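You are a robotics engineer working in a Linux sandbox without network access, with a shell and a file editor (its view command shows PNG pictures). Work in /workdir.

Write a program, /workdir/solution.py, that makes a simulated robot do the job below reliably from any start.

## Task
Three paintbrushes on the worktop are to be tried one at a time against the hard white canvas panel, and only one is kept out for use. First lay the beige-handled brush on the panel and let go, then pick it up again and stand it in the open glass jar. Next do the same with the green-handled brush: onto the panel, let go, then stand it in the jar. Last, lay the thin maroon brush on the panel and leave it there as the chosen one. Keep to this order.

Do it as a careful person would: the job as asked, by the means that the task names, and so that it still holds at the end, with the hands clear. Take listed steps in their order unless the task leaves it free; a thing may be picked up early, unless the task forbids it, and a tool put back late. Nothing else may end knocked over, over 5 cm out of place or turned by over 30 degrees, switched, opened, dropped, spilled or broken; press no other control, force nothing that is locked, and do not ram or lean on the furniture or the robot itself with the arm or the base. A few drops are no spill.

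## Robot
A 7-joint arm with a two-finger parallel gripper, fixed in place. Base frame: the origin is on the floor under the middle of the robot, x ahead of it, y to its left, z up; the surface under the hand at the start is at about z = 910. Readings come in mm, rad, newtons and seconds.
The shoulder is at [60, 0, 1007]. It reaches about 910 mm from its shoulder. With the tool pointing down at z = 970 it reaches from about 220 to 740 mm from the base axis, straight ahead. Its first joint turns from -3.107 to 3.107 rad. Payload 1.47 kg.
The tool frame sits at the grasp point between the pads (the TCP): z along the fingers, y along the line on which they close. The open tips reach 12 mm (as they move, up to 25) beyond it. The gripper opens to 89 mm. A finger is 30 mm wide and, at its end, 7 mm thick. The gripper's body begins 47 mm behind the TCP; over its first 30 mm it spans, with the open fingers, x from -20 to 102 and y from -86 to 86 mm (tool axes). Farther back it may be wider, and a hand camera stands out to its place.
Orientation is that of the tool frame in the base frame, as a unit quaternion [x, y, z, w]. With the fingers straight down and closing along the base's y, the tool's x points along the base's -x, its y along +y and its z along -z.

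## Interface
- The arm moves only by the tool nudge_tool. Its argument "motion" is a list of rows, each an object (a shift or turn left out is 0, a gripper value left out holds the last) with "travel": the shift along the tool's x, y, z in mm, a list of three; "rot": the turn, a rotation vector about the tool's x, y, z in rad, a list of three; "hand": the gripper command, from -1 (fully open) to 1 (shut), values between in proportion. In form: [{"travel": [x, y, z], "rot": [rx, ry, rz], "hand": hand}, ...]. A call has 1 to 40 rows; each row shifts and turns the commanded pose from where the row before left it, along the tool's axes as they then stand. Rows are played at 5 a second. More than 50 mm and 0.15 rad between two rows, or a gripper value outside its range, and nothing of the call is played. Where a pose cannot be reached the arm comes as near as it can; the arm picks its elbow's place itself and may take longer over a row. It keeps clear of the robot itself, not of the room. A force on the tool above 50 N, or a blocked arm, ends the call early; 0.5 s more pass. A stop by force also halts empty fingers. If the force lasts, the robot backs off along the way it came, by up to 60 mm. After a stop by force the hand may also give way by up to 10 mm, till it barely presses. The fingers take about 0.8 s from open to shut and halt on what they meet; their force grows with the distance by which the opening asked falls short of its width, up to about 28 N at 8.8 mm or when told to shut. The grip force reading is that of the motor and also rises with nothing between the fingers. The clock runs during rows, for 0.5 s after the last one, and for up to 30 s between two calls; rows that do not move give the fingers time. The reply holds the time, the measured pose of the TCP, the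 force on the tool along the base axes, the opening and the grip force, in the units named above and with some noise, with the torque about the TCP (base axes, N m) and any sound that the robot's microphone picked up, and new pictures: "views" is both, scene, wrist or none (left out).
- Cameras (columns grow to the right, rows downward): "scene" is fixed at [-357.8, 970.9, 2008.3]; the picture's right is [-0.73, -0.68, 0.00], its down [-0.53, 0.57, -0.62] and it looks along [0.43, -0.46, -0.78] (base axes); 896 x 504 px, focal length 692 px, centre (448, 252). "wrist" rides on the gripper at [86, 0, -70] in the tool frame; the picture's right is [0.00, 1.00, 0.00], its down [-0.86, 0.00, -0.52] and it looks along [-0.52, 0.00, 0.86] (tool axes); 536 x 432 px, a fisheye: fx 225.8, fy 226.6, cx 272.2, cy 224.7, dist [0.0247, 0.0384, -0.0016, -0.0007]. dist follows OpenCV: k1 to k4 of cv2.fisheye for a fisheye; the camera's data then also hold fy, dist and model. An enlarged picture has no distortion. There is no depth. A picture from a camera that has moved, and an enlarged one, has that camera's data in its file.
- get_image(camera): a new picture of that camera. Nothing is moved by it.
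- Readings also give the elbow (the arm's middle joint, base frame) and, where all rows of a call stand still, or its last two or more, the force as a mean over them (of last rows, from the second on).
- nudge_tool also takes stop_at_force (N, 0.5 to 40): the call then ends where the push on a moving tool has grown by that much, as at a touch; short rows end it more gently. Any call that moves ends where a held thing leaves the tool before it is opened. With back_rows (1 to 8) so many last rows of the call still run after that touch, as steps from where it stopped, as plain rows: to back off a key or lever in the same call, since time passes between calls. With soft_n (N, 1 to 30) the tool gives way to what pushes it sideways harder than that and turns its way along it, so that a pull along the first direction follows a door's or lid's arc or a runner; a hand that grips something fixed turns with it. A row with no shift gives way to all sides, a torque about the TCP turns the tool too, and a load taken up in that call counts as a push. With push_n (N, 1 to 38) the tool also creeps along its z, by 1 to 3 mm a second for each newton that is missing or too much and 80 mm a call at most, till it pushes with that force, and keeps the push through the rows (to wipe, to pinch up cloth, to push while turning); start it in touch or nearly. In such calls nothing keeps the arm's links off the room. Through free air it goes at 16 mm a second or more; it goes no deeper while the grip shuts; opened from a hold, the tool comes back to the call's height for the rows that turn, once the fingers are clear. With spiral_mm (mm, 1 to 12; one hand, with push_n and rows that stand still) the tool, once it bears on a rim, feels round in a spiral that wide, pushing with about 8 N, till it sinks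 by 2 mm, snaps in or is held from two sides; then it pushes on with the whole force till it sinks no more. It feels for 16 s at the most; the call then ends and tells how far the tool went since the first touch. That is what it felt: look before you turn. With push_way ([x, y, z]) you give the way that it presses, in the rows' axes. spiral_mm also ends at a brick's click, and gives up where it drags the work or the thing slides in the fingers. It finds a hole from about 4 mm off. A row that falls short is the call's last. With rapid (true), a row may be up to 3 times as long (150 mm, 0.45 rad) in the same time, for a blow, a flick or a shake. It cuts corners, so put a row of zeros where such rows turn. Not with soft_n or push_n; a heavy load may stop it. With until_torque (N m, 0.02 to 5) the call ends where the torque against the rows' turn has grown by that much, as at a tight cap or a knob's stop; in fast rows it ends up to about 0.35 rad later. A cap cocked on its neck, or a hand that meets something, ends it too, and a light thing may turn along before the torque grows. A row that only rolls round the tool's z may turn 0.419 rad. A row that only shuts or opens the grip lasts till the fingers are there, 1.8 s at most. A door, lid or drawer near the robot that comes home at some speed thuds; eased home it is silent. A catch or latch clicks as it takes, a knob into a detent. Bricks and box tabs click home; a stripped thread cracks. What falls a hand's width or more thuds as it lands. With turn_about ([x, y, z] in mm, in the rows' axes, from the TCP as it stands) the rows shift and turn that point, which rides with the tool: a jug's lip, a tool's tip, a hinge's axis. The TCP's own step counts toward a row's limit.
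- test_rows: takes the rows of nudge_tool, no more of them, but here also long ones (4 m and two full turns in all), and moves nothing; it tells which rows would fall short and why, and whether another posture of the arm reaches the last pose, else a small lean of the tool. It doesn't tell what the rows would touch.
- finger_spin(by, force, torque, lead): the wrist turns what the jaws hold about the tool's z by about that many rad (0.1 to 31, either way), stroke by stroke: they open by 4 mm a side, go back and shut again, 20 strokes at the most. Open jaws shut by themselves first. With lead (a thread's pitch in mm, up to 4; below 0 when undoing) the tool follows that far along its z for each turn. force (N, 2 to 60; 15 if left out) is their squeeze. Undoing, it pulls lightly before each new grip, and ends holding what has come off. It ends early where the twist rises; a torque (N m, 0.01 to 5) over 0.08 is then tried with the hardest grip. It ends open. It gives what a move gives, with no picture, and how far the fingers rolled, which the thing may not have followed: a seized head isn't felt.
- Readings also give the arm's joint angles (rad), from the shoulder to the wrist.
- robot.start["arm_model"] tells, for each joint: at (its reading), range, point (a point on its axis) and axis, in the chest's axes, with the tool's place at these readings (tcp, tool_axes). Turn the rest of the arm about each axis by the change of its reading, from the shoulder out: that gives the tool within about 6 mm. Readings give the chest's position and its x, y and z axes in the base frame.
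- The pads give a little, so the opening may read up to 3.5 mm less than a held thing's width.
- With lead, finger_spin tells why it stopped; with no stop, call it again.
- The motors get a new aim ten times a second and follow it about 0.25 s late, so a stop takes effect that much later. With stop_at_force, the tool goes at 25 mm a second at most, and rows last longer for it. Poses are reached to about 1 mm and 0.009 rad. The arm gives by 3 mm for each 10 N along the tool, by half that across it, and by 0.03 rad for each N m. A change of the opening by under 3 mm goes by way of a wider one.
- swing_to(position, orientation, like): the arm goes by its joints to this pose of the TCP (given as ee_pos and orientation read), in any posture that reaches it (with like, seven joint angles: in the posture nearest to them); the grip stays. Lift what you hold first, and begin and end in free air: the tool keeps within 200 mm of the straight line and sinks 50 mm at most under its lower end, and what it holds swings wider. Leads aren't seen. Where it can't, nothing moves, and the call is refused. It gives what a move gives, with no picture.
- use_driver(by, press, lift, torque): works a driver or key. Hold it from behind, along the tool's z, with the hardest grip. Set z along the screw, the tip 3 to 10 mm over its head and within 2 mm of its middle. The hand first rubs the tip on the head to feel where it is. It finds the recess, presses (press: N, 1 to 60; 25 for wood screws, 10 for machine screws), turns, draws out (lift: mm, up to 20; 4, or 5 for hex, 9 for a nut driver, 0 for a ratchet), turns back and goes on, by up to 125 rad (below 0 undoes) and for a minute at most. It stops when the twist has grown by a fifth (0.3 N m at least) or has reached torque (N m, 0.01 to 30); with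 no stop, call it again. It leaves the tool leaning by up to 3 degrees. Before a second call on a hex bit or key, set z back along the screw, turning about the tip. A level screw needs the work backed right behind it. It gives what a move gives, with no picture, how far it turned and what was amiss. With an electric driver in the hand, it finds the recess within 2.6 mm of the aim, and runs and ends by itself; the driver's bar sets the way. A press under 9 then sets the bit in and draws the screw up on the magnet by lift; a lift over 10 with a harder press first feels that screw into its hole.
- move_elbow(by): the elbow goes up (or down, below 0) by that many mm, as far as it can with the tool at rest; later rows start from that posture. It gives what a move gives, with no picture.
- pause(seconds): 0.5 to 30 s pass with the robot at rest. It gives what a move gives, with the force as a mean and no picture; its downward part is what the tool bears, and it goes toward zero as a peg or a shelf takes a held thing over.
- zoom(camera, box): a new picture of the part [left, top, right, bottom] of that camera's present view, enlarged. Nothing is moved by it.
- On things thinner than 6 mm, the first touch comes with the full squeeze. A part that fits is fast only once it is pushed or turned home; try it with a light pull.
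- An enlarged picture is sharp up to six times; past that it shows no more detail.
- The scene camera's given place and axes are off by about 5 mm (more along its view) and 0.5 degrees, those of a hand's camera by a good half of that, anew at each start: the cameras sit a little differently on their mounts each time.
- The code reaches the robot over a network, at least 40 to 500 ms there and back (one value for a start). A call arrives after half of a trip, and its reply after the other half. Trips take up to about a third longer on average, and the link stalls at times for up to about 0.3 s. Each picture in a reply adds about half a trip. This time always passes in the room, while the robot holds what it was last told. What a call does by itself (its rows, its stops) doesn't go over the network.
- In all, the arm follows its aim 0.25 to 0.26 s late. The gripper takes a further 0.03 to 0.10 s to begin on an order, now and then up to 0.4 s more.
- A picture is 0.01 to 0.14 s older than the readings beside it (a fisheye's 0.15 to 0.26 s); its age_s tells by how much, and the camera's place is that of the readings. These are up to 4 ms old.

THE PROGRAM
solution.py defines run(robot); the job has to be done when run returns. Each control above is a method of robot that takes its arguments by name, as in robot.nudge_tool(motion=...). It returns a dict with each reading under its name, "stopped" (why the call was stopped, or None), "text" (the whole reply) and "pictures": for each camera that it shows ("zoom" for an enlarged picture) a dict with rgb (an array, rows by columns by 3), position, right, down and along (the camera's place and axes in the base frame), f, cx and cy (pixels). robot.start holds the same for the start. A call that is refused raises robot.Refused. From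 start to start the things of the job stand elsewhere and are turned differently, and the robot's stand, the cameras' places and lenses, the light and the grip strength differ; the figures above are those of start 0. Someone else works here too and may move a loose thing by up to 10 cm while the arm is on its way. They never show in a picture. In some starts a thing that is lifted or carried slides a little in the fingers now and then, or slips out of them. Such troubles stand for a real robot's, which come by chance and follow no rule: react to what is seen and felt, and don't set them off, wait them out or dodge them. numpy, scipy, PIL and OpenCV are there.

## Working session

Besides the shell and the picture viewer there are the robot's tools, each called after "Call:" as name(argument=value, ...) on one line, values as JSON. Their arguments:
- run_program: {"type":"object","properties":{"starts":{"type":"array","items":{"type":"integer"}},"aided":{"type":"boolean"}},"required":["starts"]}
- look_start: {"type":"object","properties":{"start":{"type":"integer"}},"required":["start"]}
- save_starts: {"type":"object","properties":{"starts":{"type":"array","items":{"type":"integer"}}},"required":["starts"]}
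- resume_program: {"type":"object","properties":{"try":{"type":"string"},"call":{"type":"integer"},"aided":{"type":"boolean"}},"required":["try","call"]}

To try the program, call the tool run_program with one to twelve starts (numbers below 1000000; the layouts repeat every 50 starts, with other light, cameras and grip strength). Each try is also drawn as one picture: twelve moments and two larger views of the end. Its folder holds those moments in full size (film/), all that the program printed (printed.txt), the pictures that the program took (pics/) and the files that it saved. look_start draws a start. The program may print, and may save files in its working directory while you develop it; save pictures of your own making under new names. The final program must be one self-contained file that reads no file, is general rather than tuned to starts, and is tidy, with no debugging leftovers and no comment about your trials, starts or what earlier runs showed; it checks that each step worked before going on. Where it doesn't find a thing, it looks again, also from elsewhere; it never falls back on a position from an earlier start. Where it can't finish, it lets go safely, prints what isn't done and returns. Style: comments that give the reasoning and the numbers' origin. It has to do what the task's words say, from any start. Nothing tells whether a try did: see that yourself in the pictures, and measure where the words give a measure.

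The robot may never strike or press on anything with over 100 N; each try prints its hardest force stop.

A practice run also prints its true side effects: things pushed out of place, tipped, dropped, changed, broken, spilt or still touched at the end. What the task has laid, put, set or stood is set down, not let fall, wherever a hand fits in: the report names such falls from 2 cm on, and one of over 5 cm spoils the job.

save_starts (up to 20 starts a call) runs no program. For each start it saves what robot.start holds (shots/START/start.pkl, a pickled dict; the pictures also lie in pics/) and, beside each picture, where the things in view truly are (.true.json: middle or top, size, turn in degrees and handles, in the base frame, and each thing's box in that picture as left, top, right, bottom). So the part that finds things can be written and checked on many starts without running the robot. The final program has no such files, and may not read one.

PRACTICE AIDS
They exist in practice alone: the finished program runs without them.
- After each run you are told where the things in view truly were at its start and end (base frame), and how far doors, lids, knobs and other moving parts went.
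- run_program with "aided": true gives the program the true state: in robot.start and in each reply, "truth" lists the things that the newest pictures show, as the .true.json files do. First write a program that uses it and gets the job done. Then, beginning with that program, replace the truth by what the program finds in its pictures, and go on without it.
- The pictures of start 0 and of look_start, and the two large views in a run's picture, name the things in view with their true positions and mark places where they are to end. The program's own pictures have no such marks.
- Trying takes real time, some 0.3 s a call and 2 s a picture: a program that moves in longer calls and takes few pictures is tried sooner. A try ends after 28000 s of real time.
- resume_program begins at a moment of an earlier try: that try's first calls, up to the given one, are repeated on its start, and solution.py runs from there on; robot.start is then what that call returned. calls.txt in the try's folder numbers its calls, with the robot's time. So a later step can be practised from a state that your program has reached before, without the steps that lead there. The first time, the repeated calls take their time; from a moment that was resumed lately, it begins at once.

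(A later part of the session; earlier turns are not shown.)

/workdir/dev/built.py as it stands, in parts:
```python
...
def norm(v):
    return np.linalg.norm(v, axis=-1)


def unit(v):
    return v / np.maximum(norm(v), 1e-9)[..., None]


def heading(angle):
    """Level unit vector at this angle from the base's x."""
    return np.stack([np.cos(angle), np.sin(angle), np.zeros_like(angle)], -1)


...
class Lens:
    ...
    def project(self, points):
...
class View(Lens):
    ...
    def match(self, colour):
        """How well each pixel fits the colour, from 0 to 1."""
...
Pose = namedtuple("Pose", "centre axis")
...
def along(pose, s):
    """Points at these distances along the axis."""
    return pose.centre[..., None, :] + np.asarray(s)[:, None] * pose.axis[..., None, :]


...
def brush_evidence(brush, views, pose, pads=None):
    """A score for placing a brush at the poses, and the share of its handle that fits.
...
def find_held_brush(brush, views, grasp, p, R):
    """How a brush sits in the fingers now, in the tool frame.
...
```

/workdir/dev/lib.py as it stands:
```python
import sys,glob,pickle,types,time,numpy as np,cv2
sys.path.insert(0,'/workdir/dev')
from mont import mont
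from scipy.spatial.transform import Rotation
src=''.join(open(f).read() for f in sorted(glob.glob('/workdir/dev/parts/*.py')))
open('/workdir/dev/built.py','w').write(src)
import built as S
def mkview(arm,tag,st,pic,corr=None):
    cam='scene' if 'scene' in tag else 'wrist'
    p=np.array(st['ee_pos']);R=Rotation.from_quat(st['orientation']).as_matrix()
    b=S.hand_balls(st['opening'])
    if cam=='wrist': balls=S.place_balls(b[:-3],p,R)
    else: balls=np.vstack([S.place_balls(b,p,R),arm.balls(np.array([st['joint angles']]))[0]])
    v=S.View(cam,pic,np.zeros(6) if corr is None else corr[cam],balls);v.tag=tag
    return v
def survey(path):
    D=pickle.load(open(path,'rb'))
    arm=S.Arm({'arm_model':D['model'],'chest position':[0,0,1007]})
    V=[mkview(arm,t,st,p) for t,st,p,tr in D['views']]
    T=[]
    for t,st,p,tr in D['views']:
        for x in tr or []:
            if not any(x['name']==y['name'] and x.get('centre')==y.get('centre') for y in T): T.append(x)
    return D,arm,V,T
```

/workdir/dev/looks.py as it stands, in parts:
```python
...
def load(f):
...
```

```bash
cd /workdir/runs && cut -c1-190 011_start5/log.txt | head -120
```

```text
   2.9 TAKE_STOCK
   5.8   swing [170 679 1195] [1.5 0.6 -0.1 0.6 -0.0 1.5 0.2] dq 0.09 
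  10.6   swing [187 492 1195] [1.4 -0.2 0.0 1.7 -0.2 1.2 0.4]  
  14.8   swing [402 503 1194] [1.0 0.2 -0.0 1.3 -0.1 1.2 0.1]  
  19.1   swing [390 287 1195] [0.7 -0.4 0.0 1.9 0.0 1.2 0.0]  
  24.1   swing [590 286 1196] [0.6 0.2 -0.1 1.3 0.0 1.2 -0.1] dq 0.07 
  28.8   swing [608 100 1195] [0.4 -0.0 -0.2 1.5 0.1 1.2 -0.3] dq 0.08 
  30.0   look00
  30.0   panel 0.33 [321 327 914] yaw -184 err [-3 -0 2] yaw -4 tilt 0
  30.0   jar 0.37 [214 785 910]
  30.0   lying_brush beige 0.92 [91 475 917] yaw 135 tilt 0 err [-2 -0 -0] yaw 135 tilt 0
  30.0   standing_brush beige -0.01 [239 791 1024] yaw 10 tilt 66 err [27 217 107] yaw 10 tilt 0
  30.0   lying_brush green 0.88 [210 574 917] yaw 10 tilt 0 err [-2 0 -0] yaw 10 tilt 0
  30.0   standing_brush green 0.00 [233 784 1031] yaw -85 tilt 78 err [21 210 114] yaw 10 tilt 0
  30.0   lying_brush maroo 0.87 [472 475 914] yaw 129 tilt 0 err [-2 1 0] yaw 130 tilt 1
  30.0   standing_brush maroo -0.08 [213 771 1012] yaw 11 tilt 78 err [1 197 95] yaw 10 tilt 0
  30.0 TRY_ON_PANEL beige brush
  63.6   nudge [608.5 98.8 1195.1] F [-0.2 0.2 0.1] open 31.9 0.1 
  68.2   swing [79 489 1026] [1.0 0.0 0.5 1.8 -0.0 1.3 -0.8] dq 0.24 
  69.5   look01
  69.5   lying_brush beige 0.90 [92 473 917] yaw 135 tilt 0 err [-1 -2 -0] yaw 135 tilt 0
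  74.5   look02
  74.5   lying_brush beige 0.82 [92 473 917] yaw 135 tilt 0 err [-1 -2 -0] yaw 135 tilt 0
  84.1   nudge [78.7 487.4 934.9] F [0.9 -0.8 0.8] open 31.9 0.1 stopped in row 12: TOUCH
  89.1   nudge [79.2 486.6 935.8] F [0.3 0.2 0.0] open 14.3 27.6 
  93.4   look03
  93.4   held_brush beige 0.84 station 15 (slid 3) pivot 2.5 yaw 135 tilt 2 err [-2 2 3] yaw 135 tilt 2 TRUE-in-hand [-18.6 -0.2 19.1]
  97.0   swing [321 328 1026] [0.6 -0.2 0.3 2.1 0.0 1.3 -1.2]  
  98.3   look04
  98.3   held_brush beige 0.84 station 16 (slid -0) pivot 0.3 yaw 122 tilt 0 err [-2 2 3] yaw 122 tilt 4 TRUE-in-hand [-17.9 0.3 19.1]
  98.3   panel 0.27 [321 326 914] yaw -183 err [-3 -1 2] yaw -4 tilt 0
 104.2   look05
 104.2   held_brush beige 0.83 station 15 (slid 1) pivot 0.3 yaw 122 tilt 0 err [-2 2 3] yaw 122 tilt 4 TRUE-in-hand [-17.8 0.1 18.2]
 104.2   panel 0.26 [321 326 914] yaw -183 err [-3 -1 2] yaw -4 tilt 0
 113.6   nudge [320.7 324.7 939.8] F [0.0 0.1 1.5] open 14.3 28.2 stopped in row 6: TOUCH
 116.0   nudge [320.7 324.8 939.8] F [0.1 -0.2 0.9] open 32.0 0.1 
 120.4   look06
 120.4   panel 0.27 [322 326 914] yaw -184 err [-3 -1 2] yaw -4 tilt 0
 120.4   lying_brush beige 0.89 [332 308 921] yaw 123 tilt 0 err [-0 -2 -0] yaw 123 tilt 7
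 120.4 STAND_IN_JAR beige brush
 134.9   nudge [320.9 327.4 1026.5] F [-0.1 -0.2 -0.4] open 32.0 0.1 
 143.1   swing [314 337 1034] [1.2 0.1 0.0 1.8 -0.5 1.6 2.3] dq 0.07 
 144.3   look07
 144.3   lying_brush beige 0.79 [333 311 921] yaw 123 tilt 0 err [1 1 -0] yaw 123 tilt 7
 148.8   look08
 148.8   lying_brush beige 0.82 [333 311 921] yaw 123 tilt 0 err [1 1 -0] yaw 123 tilt 7
 158.0   nudge [312.4 339.2 942.9] F [0.0 0.7 0.3] open 32.0 0.1 stopped in row 10: TOUCH
 163.0   nudge [312.7 339.0 943.9] F [0.3 0.3 -0.1] open 13.0 27.5 
 167.6   look09
 167.6   held_brush beige 0.81 station 32 (slid -8) pivot -1.1 yaw 123 tilt 1 err [5 -5 -4] yaw 123 tilt 9 TRUE-in-hand [15.4 0.5 39.7]
 171.8   swing [310 546 1134] [1.1 0.2 0.1 1.4 -0.2 1.3 2.5]  
 174.2   swing [181 771 1220] [1.3 0.6 0.2 0.8 0.1 0.8 2.6]  
 175.4   look10
 175.4   held_brush beige 0.80 station 1 (slid 27) pivot 15.0 yaw 123 tilt 68 err [-3 1 26] yaw 155 tilt 83 TRUE-in-hand [18.5 -0.1 41.3]
 175.4   jar 0.40 [218 786 910] err [4 3 0] yaw 44 tilt 0
 181.9   swing [216 794 1187] [1.2 0.7 0.2 1.0 0.5 0.6 2.4]  
 183.2   look11
 183.2   held_brush beige 0.73 station -6 (slid 6) pivot 6.3 yaw 102 tilt 74 err [1 -2 31] yaw -80 tilt 94 TRUE-in-hand [18.2 -0.5 41.0]
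 183.2   jar 0.25 [214 782 910] err [0 -1 0] yaw 44 tilt 0
 187.9   look12
 187.9   held_brush beige 0.78 station -7 (slid 1) pivot 0.2 yaw 99 tilt 80 err [2 -5 32] yaw -76 tilt 100 TRUE-in-hand [18.3 -0.3 41.3]
 187.9   jar 0.24 [215 782 910] err [1 -1 0] yaw 44 tilt 0
 204.1   nudge [215.8 765.8 1040.3] F [0.7 0.5 1.1] open 12.8 27.8 stopped in row 6: TOUCH
 205.4   look13
 205.4   jar 0.19 [215 781 910] err [2 -2 0] yaw 45 tilt 0
 205.4   held_brush beige 0.26 station 31 (slid -38) pivot -0.8 yaw 100 tilt 81 err [7 -30 -17] yaw -79 tilt 141 TRUE-in-hand [0.4 -0.5 53.8]
 205.4 PRINT Setback: the beige brush isn't seen in the fingers
 211.4 TAKE_STOCK
 211.4 REFUSED swing_to it found no way there; nothing moved [1.53 0.66 -0.22 0.59 0.05 1.49 0.20] from [1.21 0.67 0.18 0.96 0.50 0.63 2.40]
 211.4 REFUSED swing_to it found no way there; nothing moved [1.37 0.67 -0.02 0.77 0.28 1.06 1.30] from [1.21 0.67 0.18 0.96 0.50 0.63 2.40]
 213.5   swing [190 777 1183] [1.3 0.7 0.1 0.9 0.4 0.8 1.9]  
 215.1   swing [174 753 1183] [1.4 0.7 0.0 0.8 0.2 1.1 1.3]  
 215.1 REFUSED swing_to it found no way there; nothing moved [1.53 0.66 -0.22 0.59 0.05 1.49 0.20] from [1.35 0.67 0.02 0.77 0.25 1.06 1.31]
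 217.0   swing [169 720 1186] [1.4 0.7 -0.1 0.7 0.1 1.3 0.8]  
 218.6   swing [169 678 1194] [1.5 0.7 -0.1 0.6 -0.1 1.5 0.2] dq 0.16 
 223.5   swing [187 492 1195] [1.0 -0.2 0.3 1.7 -0.1 1.2 0.3]  
 228.3   swing [400 504 1196] [0.9 0.2 0.2 1.3 -0.1 1.2 0.2]  
 232.6   swing [389 288 1195] [0.7 -0.4 0.0 1.9 0.0 1.2 0.0]  
 236.8   swing [590 286 1195] [0.6 0.2 -0.1 1.3 0.1 1.2 -0.1] dq 0.10 
 240.8   swing [607 98 1196] [0.4 -0.0 -0.2 1.5 0.1 1.2 -0.3] dq 0.07 
 242.0   look14
 242.0   panel 0.34 [322 327 914] yaw -184 err [-3 0 2] yaw -4 tilt 0
 242.0   jar 0.41 [211 786 910]
 242.0   lying_brush green 0.86 [210 575 917] yaw 10 tilt 0 err [-2 1 -0] yaw 10 tilt 0
 242.0   standing_brush green 0.00 [214 811 1022] yaw 67 tilt 64 err [2 237 105] yaw 10 tilt 0
 242.0   lying_brush maroo 0.87 [472 475 914] yaw 129 tilt 0 err [-2 1 0] yaw 130 tilt 1
 242.0   standing_brush maroo -0.00 [195 785 1007] yaw -131 tilt 68 err [-17 211 90] yaw 10 tilt 0
 242.0 STAND_IN_JAR beige brush
 242.0 PRINT Setback: no free way for the arm
 276.3 PUT_ASIDE
 279.9   swing [333 308 1036] [0.9 -0.2 0.1 2.0 -0.2 1.4 2.0] dq 0.11 
 289.8   nudge [332.7 308.1 946.0] F [0.4 0.8 0.6] open 12.8 27.8 stopped in row 11: TOUCH
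 292.5   nudge [332.7 308.1 946.0] F [-0.8 0.1 -0.5] open 31.7 0.1 
 297.1 TAKE_STOCK
 300.6   swing [608 99 1195] [0.4 -0.0 -0.2 1.6 0.1 1.2 -0.3] dq 0.26 
 303.5   nudge [607.7 99.1 1194.6] F [0.4 -0.7 0.7] open 88.4 0.1 
 307.6   swing [591 286 1195] [0.5 0.2 -0.1 1.3 0.0 1.2 -0.1] dq 0.15 
 312.1   swing [390 288 1194] [1.1 -0.4 -0.3 1.9 -0.2 1.2 0.2] dq 0.05 
 316.4   swing [401 504 1194] [0.7 0.2 0.4 1.3 -0.2 1.2 0.2]  
 320.7   swing [186 491 1195] [0.5 -0.2 0.7 1.7 0.1 1.2 0.2]  
 325.6   swing [169 679 1195] [1.4 0.7 0.0 0.6 -0.1 1.5 0.3]  
 326.9   look15
 326.9   panel 0.31 [322 327 914] yaw -184 err [-3 0 2] yaw -4 tilt 0
 326.9   jar 0.42 [211 786 910] err [-2 3 0] yaw 45 tilt 0
 326.9   lying_brush beige 0.91 [348 283 921] yaw 122 tilt 0 err [-1 2 -0] yaw 122 tilt 9
 326.9   standing_brush beige 0.00 [225 782 1031] yaw -118 tilt 77 err [13 208 114] yaw 10 tilt 0
 326.9   lying_brush green 0.90 [210 575 917] yaw 10 tilt 0 err [-2 1 -0] yaw 10 tilt 0
 326.9   standing_brush green 0.00 [214 812 1022] yaw 68 tilt 64 err [2 238 105] yaw 10 tilt 0
 326.9   lying_brush maroo 0.87 [472 475 914] yaw 129 tilt 0 err [-2 1 0] yaw 130 tilt 1
 326.9   standing_brush maroo -0.06 [213 770 1012] yaw 17 tilt 79 err [1 196 95] yaw 10 tilt 0
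 326.9 STAND_IN_JAR beige brush
 359.8   nudge [169.7 678.3 1195.2] F [-0.2 -0.3 -0.4] open 31.7 0.1 
 366.4   swing [330 312 1034] [0.5 -0.0 0.7 1.9 -0.5 1.6 2.2] dq 0.15 
 367.6   look16
 367.6   lying_brush beige 0.79 [350 282 921] yaw 122 tilt 0 err [1 1 -0] yaw 122 tilt 9
 372.1   look17
 372.1   lying_brush beige 0.83 [350 281 921] yaw 122 tilt 0 err [1 0 -0] yaw 122 tilt 9
 381.5   nudge [331.7 311.3 942.9] F [0.3 0.6 0.6] open 31.7 0.2 stopped in row 12: TOUCH
 386.4   nudge [331.6 311.5 943.1] F [0.0 0.2 0.1] open 13.7 28.5 
 391.0   look18
```

View /workdir/runs/011_start5/film.png

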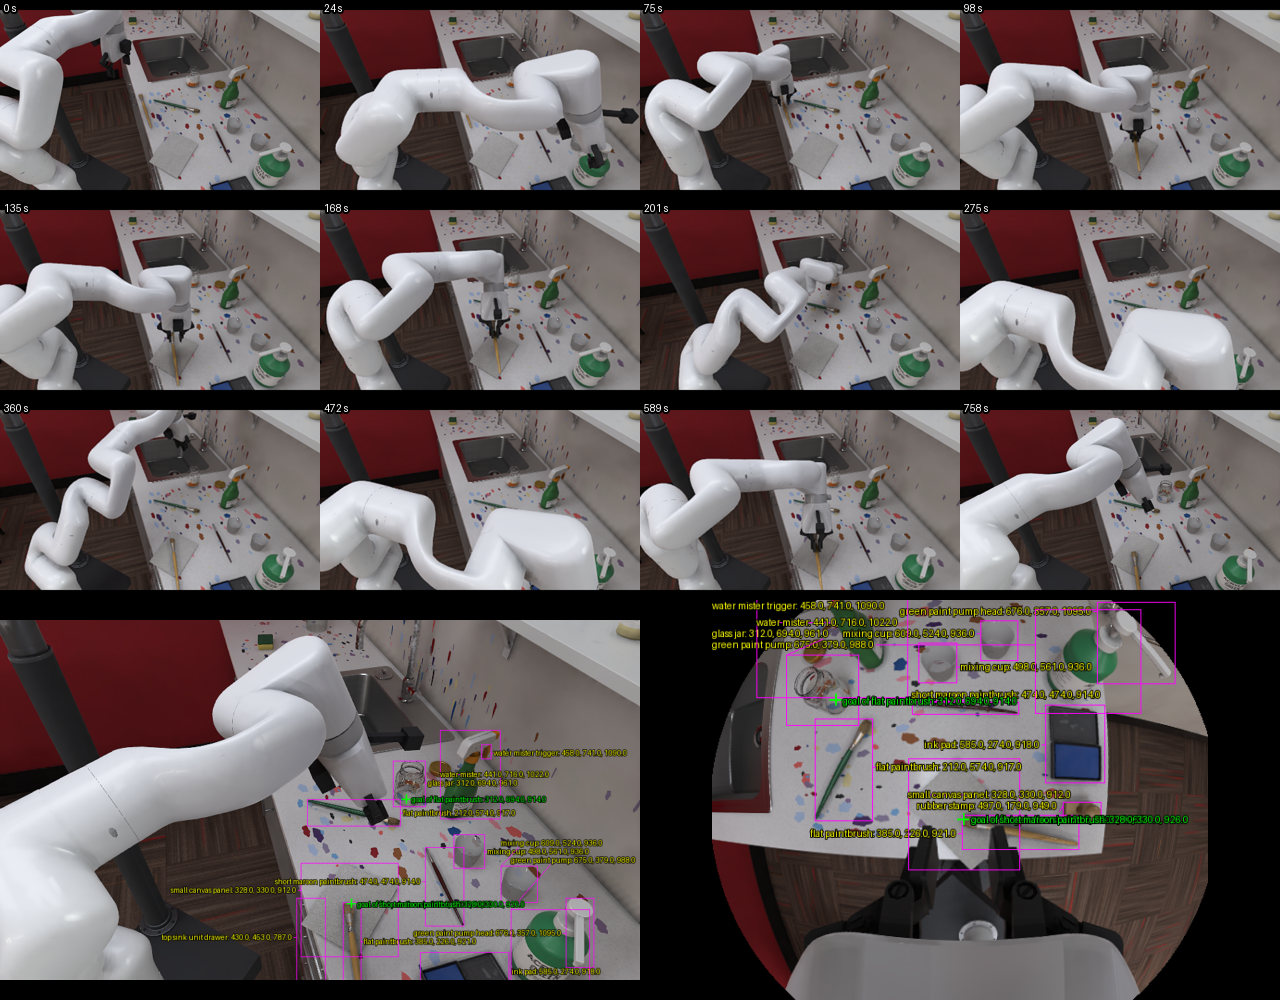

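```bash
cd /workdir/runs && cut -c1-190 011_start5/log.txt | tail -n +121 | grep -v "standing_brush\|lying_brush \(green\|maroo\)"; cd ../dev; cat looks.py; python looks.py 011_start5/look09 011_start5/look10 011_start5/look13
```

```text
 391.0   held_brush beige 0.59 station 28 (slid -4) pivot 3.9 yaw 122 tilt -3 err [1 -5 3] yaw 124 tilt 3 TRUE-in-hand [15.7 -0.8 37.7]
 395.5   swing [261 550 1133] [0.8 0.2 0.5 1.5 -0.0 1.2 2.3]  
 397.9   swing [181 773 1215] [1.3 0.6 0.1 0.9 0.4 0.8 2.3]  
 399.2   look19
 399.2   held_brush beige 0.78 station -5 (slid 31) pivot 12.3 yaw 134 tilt 71 err [-5 -3 27] yaw -168 tilt 89 TRUE-in-hand [15.4 -1.4 38.3]
 399.2   jar 0.34 [215 781 910] err [2 -2 0] yaw 45 tilt 0
 404.4 PRINT Setback: no free way for the arm
 407.1 TAKE_STOCK
 407.1 REFUSED swing_to it found no way there; nothing moved [1.70 0.73 -0.76 0.57 0.48 1.53 0.09] from [1.26 0.61 0.14 0.92 0.42 0.78 2.33]
 407.1 REFUSED swing_to it found no way there; nothing moved [1.48 0.67 -0.31 0.75 0.45 1.16 1.21] from [1.26 0.61 0.14 0.92 0.42 0.78 2.33]
 409.2   swing [191 758 1194] [1.4 0.6 -0.1 0.8 0.4 1.0 1.8]  
 410.9   swing [192 738 1184] [1.5 0.7 -0.3 0.7 0.4 1.2 1.2]  
 410.9 REFUSED swing_to it found no way there; nothing moved [1.70 0.73 -0.76 0.57 0.48 1.53 0.09] from [1.46 0.67 -0.27 0.73 0.41 1.16 1.23]
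 412.7   swing [185 711 1185] [1.6 0.7 -0.5 0.7 0.4 1.3 0.7]  
 414.3   swing [170 679 1195] [1.7 0.7 -0.7 0.5 0.4 1.5 0.1] dq 0.09 
 419.4   swing [186 492 1195] [2.4 -0.3 -0.8 1.7 -0.4 1.3 0.6]  
 424.6   swing [402 504 1195] [1.0 0.2 0.0 1.3 -0.1 1.2 0.1]  
 428.9   swing [390 287 1195] [0.7 -0.4 0.0 1.9 0.0 1.2 0.0]  
 433.3   swing [591 286 1195] [0.6 0.2 -0.1 1.4 0.0 1.2 -0.1] dq 0.07 
 438.1   swing [608 100 1195] [0.4 -0.0 -0.2 1.5 0.1 1.2 -0.3] dq 0.09 
 439.4   look20
 439.4   panel 0.32 [326 329 914] yaw -182 err [-2 -1 2] yaw -3 tilt 0
 439.4   jar 0.37 [211 786 910]
 439.4 STAND_IN_JAR beige brush
 439.4 PRINT Setback: no free way for the arm
 473.6 PUT_ASIDE
 477.0   swing [350 283 1033] [-0.0 -0.3 0.9 2.0 -0.1 1.4 1.9]  
 486.6   nudge [350.6 283.0 946.0] F [0.2 0.1 1.3] open 13.0 28.5 stopped in row 10: TOUCH
 489.1   nudge [350.5 283.3 945.9] F [-0.6 0.1 -0.1] open 32.3 0.1 
 493.5 TAKE_STOCK
 496.9   swing [608 99 1195] [0.2 -0.0 -0.1 1.5 0.1 1.2 -0.3] dq 0.25 
 499.8   nudge [607.7 99.2 1195.2] F [-0.3 -0.1 -0.7] open 88.8 0.0 
 504.4   swing [592 286 1195] [-0.1 0.2 0.8 1.3 -0.2 1.2 0.0]  
 508.9   swing [390 288 1195] [0.7 -0.4 0.0 1.9 -0.0 1.2 0.0]  
 513.3   swing [401 504 1195] [1.0 0.2 0.0 1.3 -0.1 1.2 0.1]  
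 518.2   swing [188 492 1196] [1.3 -0.2 0.0 1.7 -0.1 1.2 0.4] dq 0.07 
 523.9   swing [169 679 1196] [1.2 0.7 0.6 0.6 -0.6 1.5 0.4] dq 0.06 
 525.2   look21
 525.2   panel 0.33 [326 330 914] yaw -182 err [-2 -0 2] yaw -2 tilt 0
 525.2   jar 0.42 [213 784 910] err [-0 1 0] yaw 45 tilt 0
 525.2   lying_brush beige 0.90 [364 259 921] yaw 122 tilt 0 err [-1 0 -0] yaw 122 tilt 8
 525.2 STAND_IN_JAR beige brush
 558.0   nudge [168.8 678.7 1195.3] F [-0.2 0.4 -0.1] open 32.2 0.1 
 564.7   swing [345 288 1034] [1.0 -0.1 0.1 2.0 -0.5 1.6 2.2] dq 0.13 
 565.9   look22
 565.9   lying_brush beige 0.81 [366 259 921] yaw 123 tilt 0 err [1 0 -0] yaw 122 tilt 8
 570.4   look23
 570.4   lying_brush beige 0.83 [366 259 921] yaw 123 tilt 0 err [1 -0 -0] yaw 122 tilt 8
 580.4   nudge [347.1 288.5 942.8] F [-1.5 0.6 0.8] open 32.2 0.1 stopped in row 14: TOUCH
 585.4   nudge [347.1 288.7 943.1] F [0.7 0.2 0.9] open 13.5 28.0 
 590.0   look24
 590.0   held_brush beige 0.84 station 33 (slid -7) pivot -1.6 yaw 122 tilt 2 err [4 -7 -4] yaw 122 tilt 7 TRUE-in-hand [15.1 0.3 38.3]
 594.7   swing [274 563 1131] [1.3 0.2 -0.2 1.5 0.0 1.1 2.3] dq 0.05 
 596.5   swing [180 772 1220] [1.6 0.7 -0.6 0.8 0.7 1.0 2.5]  
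 597.8   look25
 597.8   held_brush beige 0.78 station -3 (slid 31) pivot 16.8 yaw 121 tilt 67 err [-4 1 27] yaw 152 tilt 85 TRUE-in-hand [17.1 0.5 38.6]
 597.8   jar 0.40 [218 786 910] err [5 3 0] yaw 45 tilt 0
 605.1   swing [232 758 1175] [1.4 0.6 -0.3 1.2 1.7 0.9 1.4]  
 606.4   look26
 606.4   held_brush beige 0.91 station 27 (slid -29) pivot -14.8 yaw -63 tilt 65 err [-0 -0 -1] yaw -63 tilt 115 TRUE-in-hand [17.7 0.1 38.3]
 606.4   jar 0.19 [221 778 910] err [8 -5 0] yaw 45 tilt 0
 614.6   swing [198 787 1204] [1.6 0.7 -0.5 1.0 1.1 0.8 1.9]  
 616.0   swing [163 771 1206] [1.7 0.7 -0.6 0.9 0.7 0.9 2.3]  
 617.3   look27
 617.3   held_brush beige 0.80 station -0 (slid 25) pivot 13.1 yaw 141 tilt 64 err [-7 -2 25] yaw 169 tilt 84 TRUE-in-hand [17.8 -0.4 39.4]
 617.3   jar 0.38 [217 786 910] err [4 3 0] yaw 45 tilt 0
 623.6   swing [217 798 1184] [1.6 0.7 -0.4 1.0 0.9 0.6 2.4]  
 624.9   look28
 624.9   held_brush beige 0.81 station 5 (slid -5) pivot -2.8 yaw 95 tilt 83 err [0 -6 23] yaw -86 tilt 94 TRUE-in-hand [20.1 0.4 39.6]
 624.9   jar 0.25 [214 782 910] err [1 -1 0] yaw 45 tilt 0
 629.4   look29
 629.4   held_brush beige 0.79 station 2 (slid 3) pivot 2.0 yaw 92 tilt 78 err [0 -2 26] yaw -66 tilt 91 TRUE-in-hand [20.6 0.3 39.0]
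 629.4   jar 0.30 [213 781 910] err [0 -2 0] yaw 45 tilt 0
 645.5   nudge [214.4 770.8 1052.8] F [0.3 0.2 0.1] open 13.5 27.9 stopped in row 6: TOUCH
 646.7   look30
 646.7   jar 0.20 [217 776 910] err [4 -7 0] yaw 45 tilt 0
 646.7   held_brush beige 0.27 station 29 (slid -28) pivot 8.8 yaw 93 tilt 72 err [1 -28 -8] yaw -86 tilt 131 TRUE-in-hand [5.7 -0.2 49.6]
 646.7 PRINT Setback: the beige brush isn't seen in the fingers
 653.3 TAKE_STOCK
 653.3 REFUSED swing_to it found no way there; nothing moved [1.70 0.73 -0.76 0.57 0.48 1.53 0.09] from [1.54 0.69 -0.37 0.95 0.84 0.63 2.42]
 653.3 REFUSED swing_to it found no way there; nothing moved [1.62 0.71 -0.57 0.76 0.66 1.08 1.26] from [1.54 0.69 -0.37 0.95 0.84 0.63 2.42]
 655.6   swing [194 784 1189] [1.5 0.7 -0.4 0.9 0.7 0.8 1.9] dq 0.07 
 657.2   swing [179 758 1189] [1.6 0.7 -0.5 0.8 0.6 1.1 1.3] dq 0.06 
 657.2 REFUSED swing_to it found no way there; nothing moved [1.70 0.73 -0.76 0.57 0.48 1.53 0.09] from [1.60 0.70 -0.51 0.77 0.61 1.06 1.27]
 659.3   swing [173 723 1191] [1.6 0.7 -0.6 0.7 0.5 1.3 0.7] dq 0.07 
 659.3 REFUSED swing_to it found no way there; nothing moved [1.70 0.73 -0.76 0.57 0.48 1.53 0.09] from [1.62 0.71 -0.57 0.66 0.49 1.29 0.70]
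 660.9   swing [172 702 1192] [1.7 0.7 -0.7 0.6 0.5 1.4 0.4]  
 662.2   swing [169 679 1194] [1.7 0.7 -0.7 0.6 0.4 1.5 0.1] dq 0.11 
 667.2   swing [186 492 1196] [1.4 -0.2 0.0 1.7 -0.1 1.2 0.4]  
 671.8   swing [402 504 1195] [0.7 0.2 0.4 1.3 -0.2 1.2 0.2]  
 676.3   swing [390 288 1195] [0.7 -0.4 0.0 1.9 0.0 1.2 -0.0]  
 680.5   swing [591 286 1195] [0.6 0.2 -0.1 1.3 0.0 1.2 -0.1] dq 0.09 
 684.7   swing [607 98 1195] [0.7 -0.0 -0.6 1.5 0.1 1.2 -0.3] dq 0.22 
 686.0   look31
 686.0   panel 0.34 [325 329 914] yaw -182 err [-3 -1 2] yaw -3 tilt 0
 686.0   jar 0.40 [212 785 910]
 686.0 STAND_IN_JAR beige brush
 720.5   swing [405 425 1207] [1.1 0.1 -0.2 1.3 0.2 1.4 1.1]  
 720.5 REFUSED swing_to it found no way there; nothing moved [1.19 0.78 0.20 0.74 0.54 0.82 2.31] from [1.05 0.10 -0.25 1.33 0.17 1.45 1.13]
 722.6   swing [313 652 1198] [1.1 0.4 -0.0 1.0 0.4 1.1 1.7]  
 724.4   swing [208 796 1187] [1.2 0.8 0.2 0.7 0.5 0.8 2.3]  
 725.6   look32
 725.6   held_brush beige 0.63 station -28 (slid 32) pivot -19.9 yaw -72 tilt 79 err [9 -28 58] yaw -72 tilt 127 TRUE-in-hand [7.6 0.0 60.7]
 725.6   jar 0.24 [214 780 910] err [1 -3 0] yaw 45 tilt 0
 729.8 PRINT Setback: no free way for the arm
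 729.8 GIVE_UP
 732.3 PUT_ASIDE
 735.2   swing [305 483 1111] [1.5 0.1 -0.4 1.6 -0.2 1.3 2.3] dq 0.08 
 736.7   swing [359 269 1032] [2.0 -0.0 -0.9 2.0 -0.6 1.6 2.2] dq 0.08 
 746.2   nudge [358.4 268.8 943.9] F [0.8 -0.4 -0.4] open 12.0 27.6 stopped in row 9: TOUCH
 748.9   nudge [358.8 267.9 944.1] F [0.0 0.7 0.4] open 31.7 0.1 
 756.2   swing [339 340 1195] [1.8 -0.6 -0.6 1.9 -0.5 1.3 0.5] dq 0.06 
 757.4 PRINT Not done: the beige brush is still to be stood in the jar; the green brush is still to be laid on the panel; the green brush is still to be stood in the jar; the maroon brush is
from lib import *
def load(f):
    L=pickle.load(open(f,'rb'));V=[]
    for cam,data,free in L['views']:
        v=S.View.__new__(S.View)
        S.View.__init__(v,cam,data,L['corr'][cam],np.array([[0,0,-9e3,1.]]))
        h,w=data['rgb'].shape[:2]
        v.free=np.unpackbits(free)[:h*w].reshape(h,w).astype(np.float32)
        if L['kind']=='look' and cam=='wrist': v.free=S.View(cam,data,L['corr'][cam],S.place_balls(S.hand_balls(L['opening'])[:-3],L['p'],L['R'])).free
        rgb=data['rgb'].astype(np.float32)+8;room=rgb[::2,::2][v.free[::2,::2]>0];g=room.min(1);lo,hi=np.percentile(g,(65,92))
        v.shade=np.log(rgb/np.median(room[(g>=lo)&(g<=hi)],0))
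        V.append(v)
    L['V']=V
    return L
def newest(L,word):
    """truth entries of the newest pictures, by name"""
    out=[]
    for x in L['truth'] or []:
        if word in x['name'] and 'centre' in x and not any(S.norm(np.array(x['centre'])-y['centre'])<3 for y in out): out.append(x)
    return out
def show(files,out='m.png',H=330,cols=3):
    ims=[]
    for f in files:
        L=load(f if f.startswith('/') else f'/workdir/runs/{f}.pkl')
        for v in L['V']:
            im=v.data['rgb'][...,::-1].copy();c,_=cv2.findContours(np.uint8(v.free),cv2.RETR_LIST,cv2.CHAIN_APPROX_NONE);cv2.drawContours(im,c,-1,(255,255,0),1);ims.append(im)
    mont(ims,out,cols,H)
if __name__=='__main__': show(sys.argv[1:])
```

View /workdir/dev/m.png

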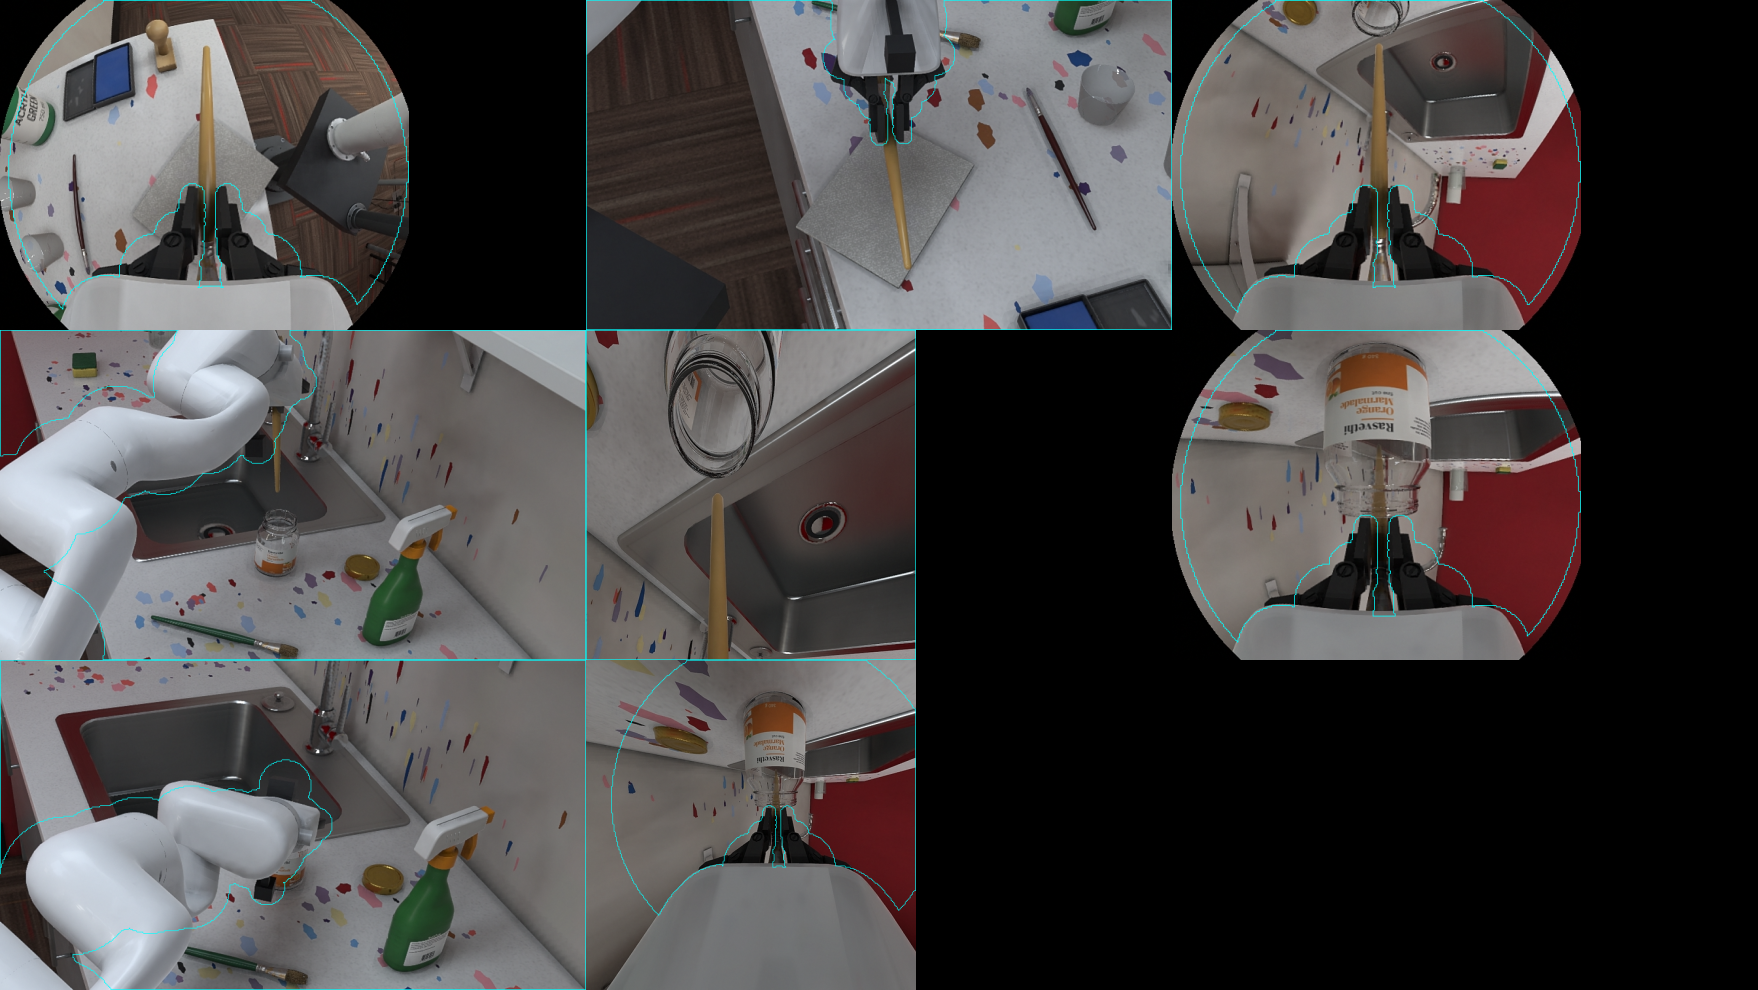

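```bash
cd /workdir/dev && export OMP_NUM_THREADS=1 && cat t22.py; cat > t32.py <<'E'
from looks import *
L=load(f'/workdir/runs/{sys.argv[1]}.pkl');b=[x for x in S.BRUSHES if x.name==L['held']][0]
g=S.Pose(*L['grasp']);p,R=L['p'],L['R']
new,q=S.find_held_brush(b,L['V'],g,p,R)
print(g,new,q)
ims=[]
for v in L['V']:
    im=v.data['rgb'][...,::-1].copy();k=3;im=cv2.resize(im,None,fx=k,fy=k,interpolation=cv2.INTER_CUBIC)
    m=cv2.resize(np.uint8(v.match(b.colour)*255),None,fx=k,fy=k)
    allpx=[]
    for G,c in((g,(0,255,0)),(new,(0,0,255))):
        P=S.Pose(p+R@G.centre,R@G.axis)
        print(v.camera,v.fisheye,[round(float(x),2) for x in S.brush_evidence(b,[v],P,p+R@S.PAD)])
        px=v.project(S.along(P,[-120,-50,0,53,120]))
        for u in px: cv2.circle(im,tuple(np.int32((u+.5)*k)),4,c,1)
        allpx+=[u for u in px if u[0]>-1e3]
    a=np.array(allpx)*k;lo=np.maximum(a.min(0)-80,0).astype(int);hi=(a.max(0)+80).astype(int)
    ims+=[im[lo[1]:hi[1],lo[0]:hi[0]],cv2.cvtColor(m,cv2.COLOR_GRAY2BGR)[lo[1]:hi[1],lo[0]:hi[0]]]
H=900
cv2.imwrite('m.png',np.hstack([cv2.resize(i,(int(i.shape[1]*H/i.shape[0]),H)) for i in ims if i.size]))
E
python t32.py 011_start5/look10
```

```text
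from looks import *
import re
B={b.name[:5]:b for b in (S.BEIGE_BRUSH,S.GREEN_BRUSH,S.MAROON_BRUSH)}
for d in sorted(glob.glob(sys.argv[1])):
    outs={'lying':'','held':''};grasp=None
    txt=open(d+'/log.txt' if glob.glob(d+'/log.txt') else d+'/printed.txt').read()
    for f in sorted(glob.glob(d+'/look*.pkl'))[1:]:
        tag=f[-10:-4];seg=txt.split(tag)[1].split('look')[0]
        m=re.search(r'(lying|held)_brush (\w+)',seg)
        if not m: continue
        L=load(f);b=B[m.group(2)];u=np.cross(S.UP,L['n'])
        T=[x for x in newest(L,'paintbrush') if ('maroon' in x['name'])==(b is S.MAROON_BRUSH)]
        if m.group(1)=='lying':
            grasp=None
            x=min(T[:2],key=lambda x:S.norm(L['p']-x['centre']));c=np.array(x['centre'])
            pn=newest(L,'canvas')[0];P=S.Pose(np.array(pn['centre']),S.heading(np.radians(pn['yaw']+90)))
            p,q=S.find_lying_brush(b,L['V'],S.Grid(c+[20,-30,0],u,(230,230),1.5),P)
            e=p.centre-c;outs['lying']+='%s%.2f(%.0f,%.0f) '%(b.name[0],q,e@p.axis,e@np.cross(S.UP,p.axis))
        else:
            if grasp is None: grasp=S.Pose(*L['grasp']);outs['held']+='| '
            g,q=S.find_held_brush(b,L['V'],grasp,L['p'],L['R'])
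            c=L['p']+L['R']@g.centre;x=min(T[:2],key=lambda x:S.norm(c-x['centre']));e=(c-x['centre'])@L['R']
            outs['held']+='%s%.2f(%.0f,%.0f,p%.0f) '%(b.name[0],q,e@g.axis,e@np.cross([0,1,0],g.axis),np.degrees(np.cross(grasp.axis,g.axis)[1]))
    print(d.split('/')[-1]);print('   L',outs['lying']);print('   H',outs['held'],flush=True)
Pose(centre=array([18.92604253, -1.48502447, 46.79133952]), axis=array([-0.80513041,  0.00355983, -0.59308713])) Pose(centre=array([-2.61181448, -1.37694521, 24.83900937]), axis=array([-0.93512817,  0.00342825, -0.35429174])) 0.8122516388588763
wrist True [0.95, 0.73]
wrist True [0.85, 0.64]
scene False [-0.84, -0.4]
scene False [0.64, 0.49]
wrist False [0.85, 0.75]
wrist False [0.96, 0.64]
```

View /workdir/dev/m.png

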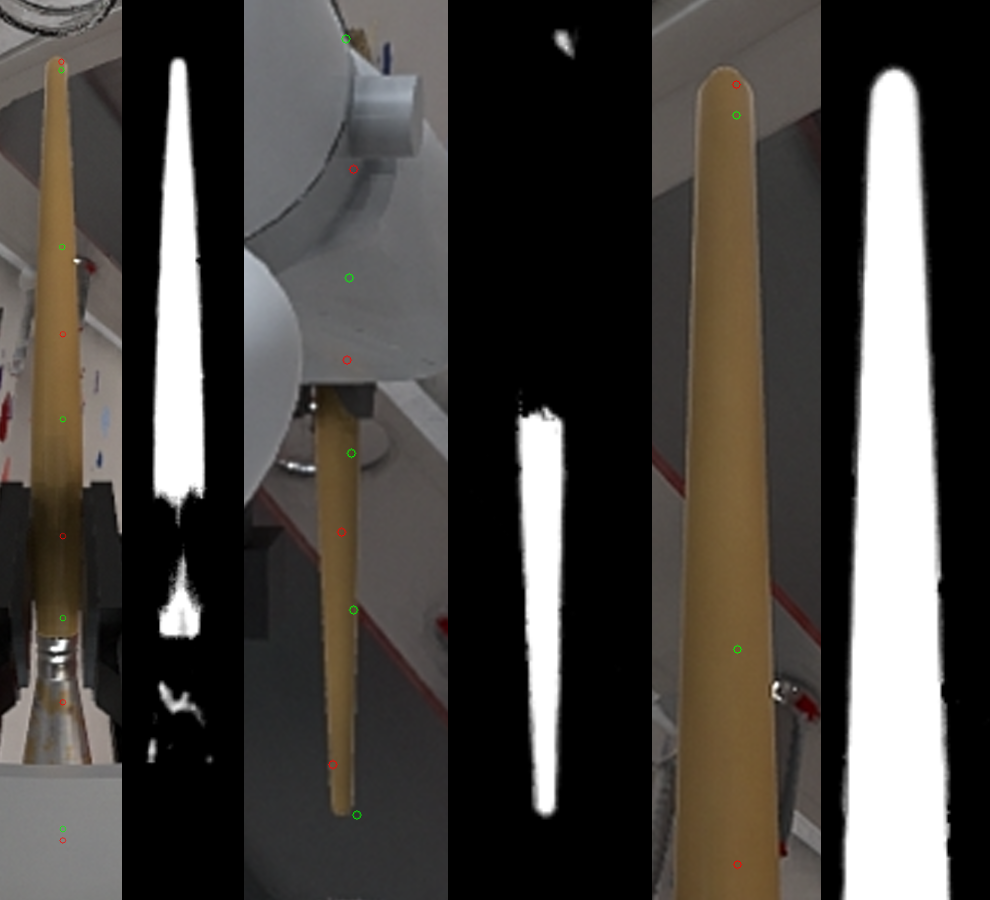

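```bash
cd /workdir/dev && export OMP_NUM_THREADS=1 && cat > heldset.py <<'E'
# collects held looks with their truth into one small file
from looks import *
import re
B={b.name:b for b in S.BRUSHES}
def true_pose(L,b):
    T=[x for x in (L['truth'] or []) if 'paintbrush' in x['name'] and 'centre' in x and ('maroon' in x['name'])==(b==S.MAROON_BRUSH)][:4]
    x=min(T,key=lambda x:S.norm(L['p']-x['centre']))
    return x
if __name__=='__main__':
  for d in sorted(glob.glob(sys.argv[1])):
    out=''
    for f in sorted(glob.glob(d+'/look*.pkl')):
        L=pickle.load(open(f,'rb'))
        if not L['held'] or L['kind']!='look': continue
        L=load(f);b=B[L['held']];x=true_pose(L,b);g=S.Pose(*L['grasp'])
        c=np.array(x['centre']);y,t=np.radians([x['yaw'],x['tilt']])
        if t<0.5: t=np.arcsin((L['R']@g.axis)[2])
        a=np.cos(t)*S.heading(y)+np.sin(t)*S.UP
        for v in L['V']:
            if v.camera!='scene': continue
            side=S.unit(np.cross(a,c-v.position));o=np.arange(-9,9.1,.5)
            sc,q=S.brush_evidence(b,[v],S.Pose(c+o[:,None]*side,np.tile(a,(len(o),1))),L['p']+L['R']@S.PAD)
            if sc.max()>0.6:
                w=np.maximum(sc-0.8*sc.max(),0);out+=' %s%.0f:%.1f'%(b.name[0],c[2]-910,(w*o).sum()/w.sum())
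    print(d[-12:],out,flush=True)
E
python heldset.py '/workdir/runs/011*' > a.txt & python heldset.py '/workdir/runs/009*' > b.txt; wait; cat a.txt b.txt
```

```text
/011_start10  b101:-0.5 b38:-0.9 g94:-1.3 g101:-0.1 g102:0.3 g37:-1.1 g101:-0.9 g266:-2.6 g123:1.8
s/011_start3  b97:0.7 b101:0.2 b35:0.1 b102:0.5 b271:-3.4 b254:-2.5 b123:-1.8 g98:-0.2 g103:0.5 g39:-0.0 g101:0.6 m93:-1.3 m34:0.6
s/011_start5  b97:0.6 b98:0.7 b33:-0.1 b102:0.7 b269:-1.1 b101:1.8 b102:0.4 b237:-0.0 b227:2.3
s/011_start7  b99:1.3 b99:0.3 b34:0.5 b99:1.8 g95:1.4 g100:1.3 g37:0.6 g103:1.0 m95:1.0 m99:2.7 m39:1.8
s/011_start8  b98:0.3 b100:0.3 b37:0.2 b275:0.5 b252:-0.1 b123:0.2 g97:0.5 g102:-0.3 g35:-0.9 g261:0.4 m95:-1.2 m100:0.7 m36:-0.1
s/011_start9  b97:-1.2 b101:1.4 b37:1.0 b100:1.0 b265:-0.7 b253:-1.3 b122:-0.6 g96:-1.7 g98:-0.9 g39:0.8 g102:0.6 g265:-0.7 g252:-0.9 g122:-0.6 m94:-0.8 m99:0.2 m33:-1.8
s/009_start1  b101:1.1 b38:1.9 b101:1.0 b270:-1.0 b251:1.7 b123:0.1 g98:-0.0 g105:-0.6 g38:0.4 g101:0.5 m94:-1.2 m101:-1.8 m35:-1.9
/009_start10  b100:-0.0 b36:-0.9 b281:-0.9 b253:-0.4
s/009_start2  b97:1.3 b103:-2.7 b36:-2.0 b101:-2.5 b265:-2.0 b250:-1.6 g98:2.5 g97:1.0 g34:2.1 g101:2.1 m94:1.6 m100:0.6 m36:0.1
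s/009_start4  b96:0.6 b99:0.8 b31:0.4 b102:1.0 b265:-1.1 b251:-1.1 b123:-0.1 g98:1.0 g105:1.0 g38:0.2 g102:0.7 m93:1.4 m97:0.2 m36:-0.7
s/009_start6  b97:-0.3 b101:-0.0 b35:-1.8 b263:1.2 b250:1.0 b123:0.4 g98:-0.4 g102:-0.8 g35:0.4 g100:-0.0 m95:0.2 m100:0.3 m37:0.6
s/009_start7  b98:0.4 b101:0.7 b35:0.5 b100:0.7 g95:0.5 g100:1.3 g35:0.8
```

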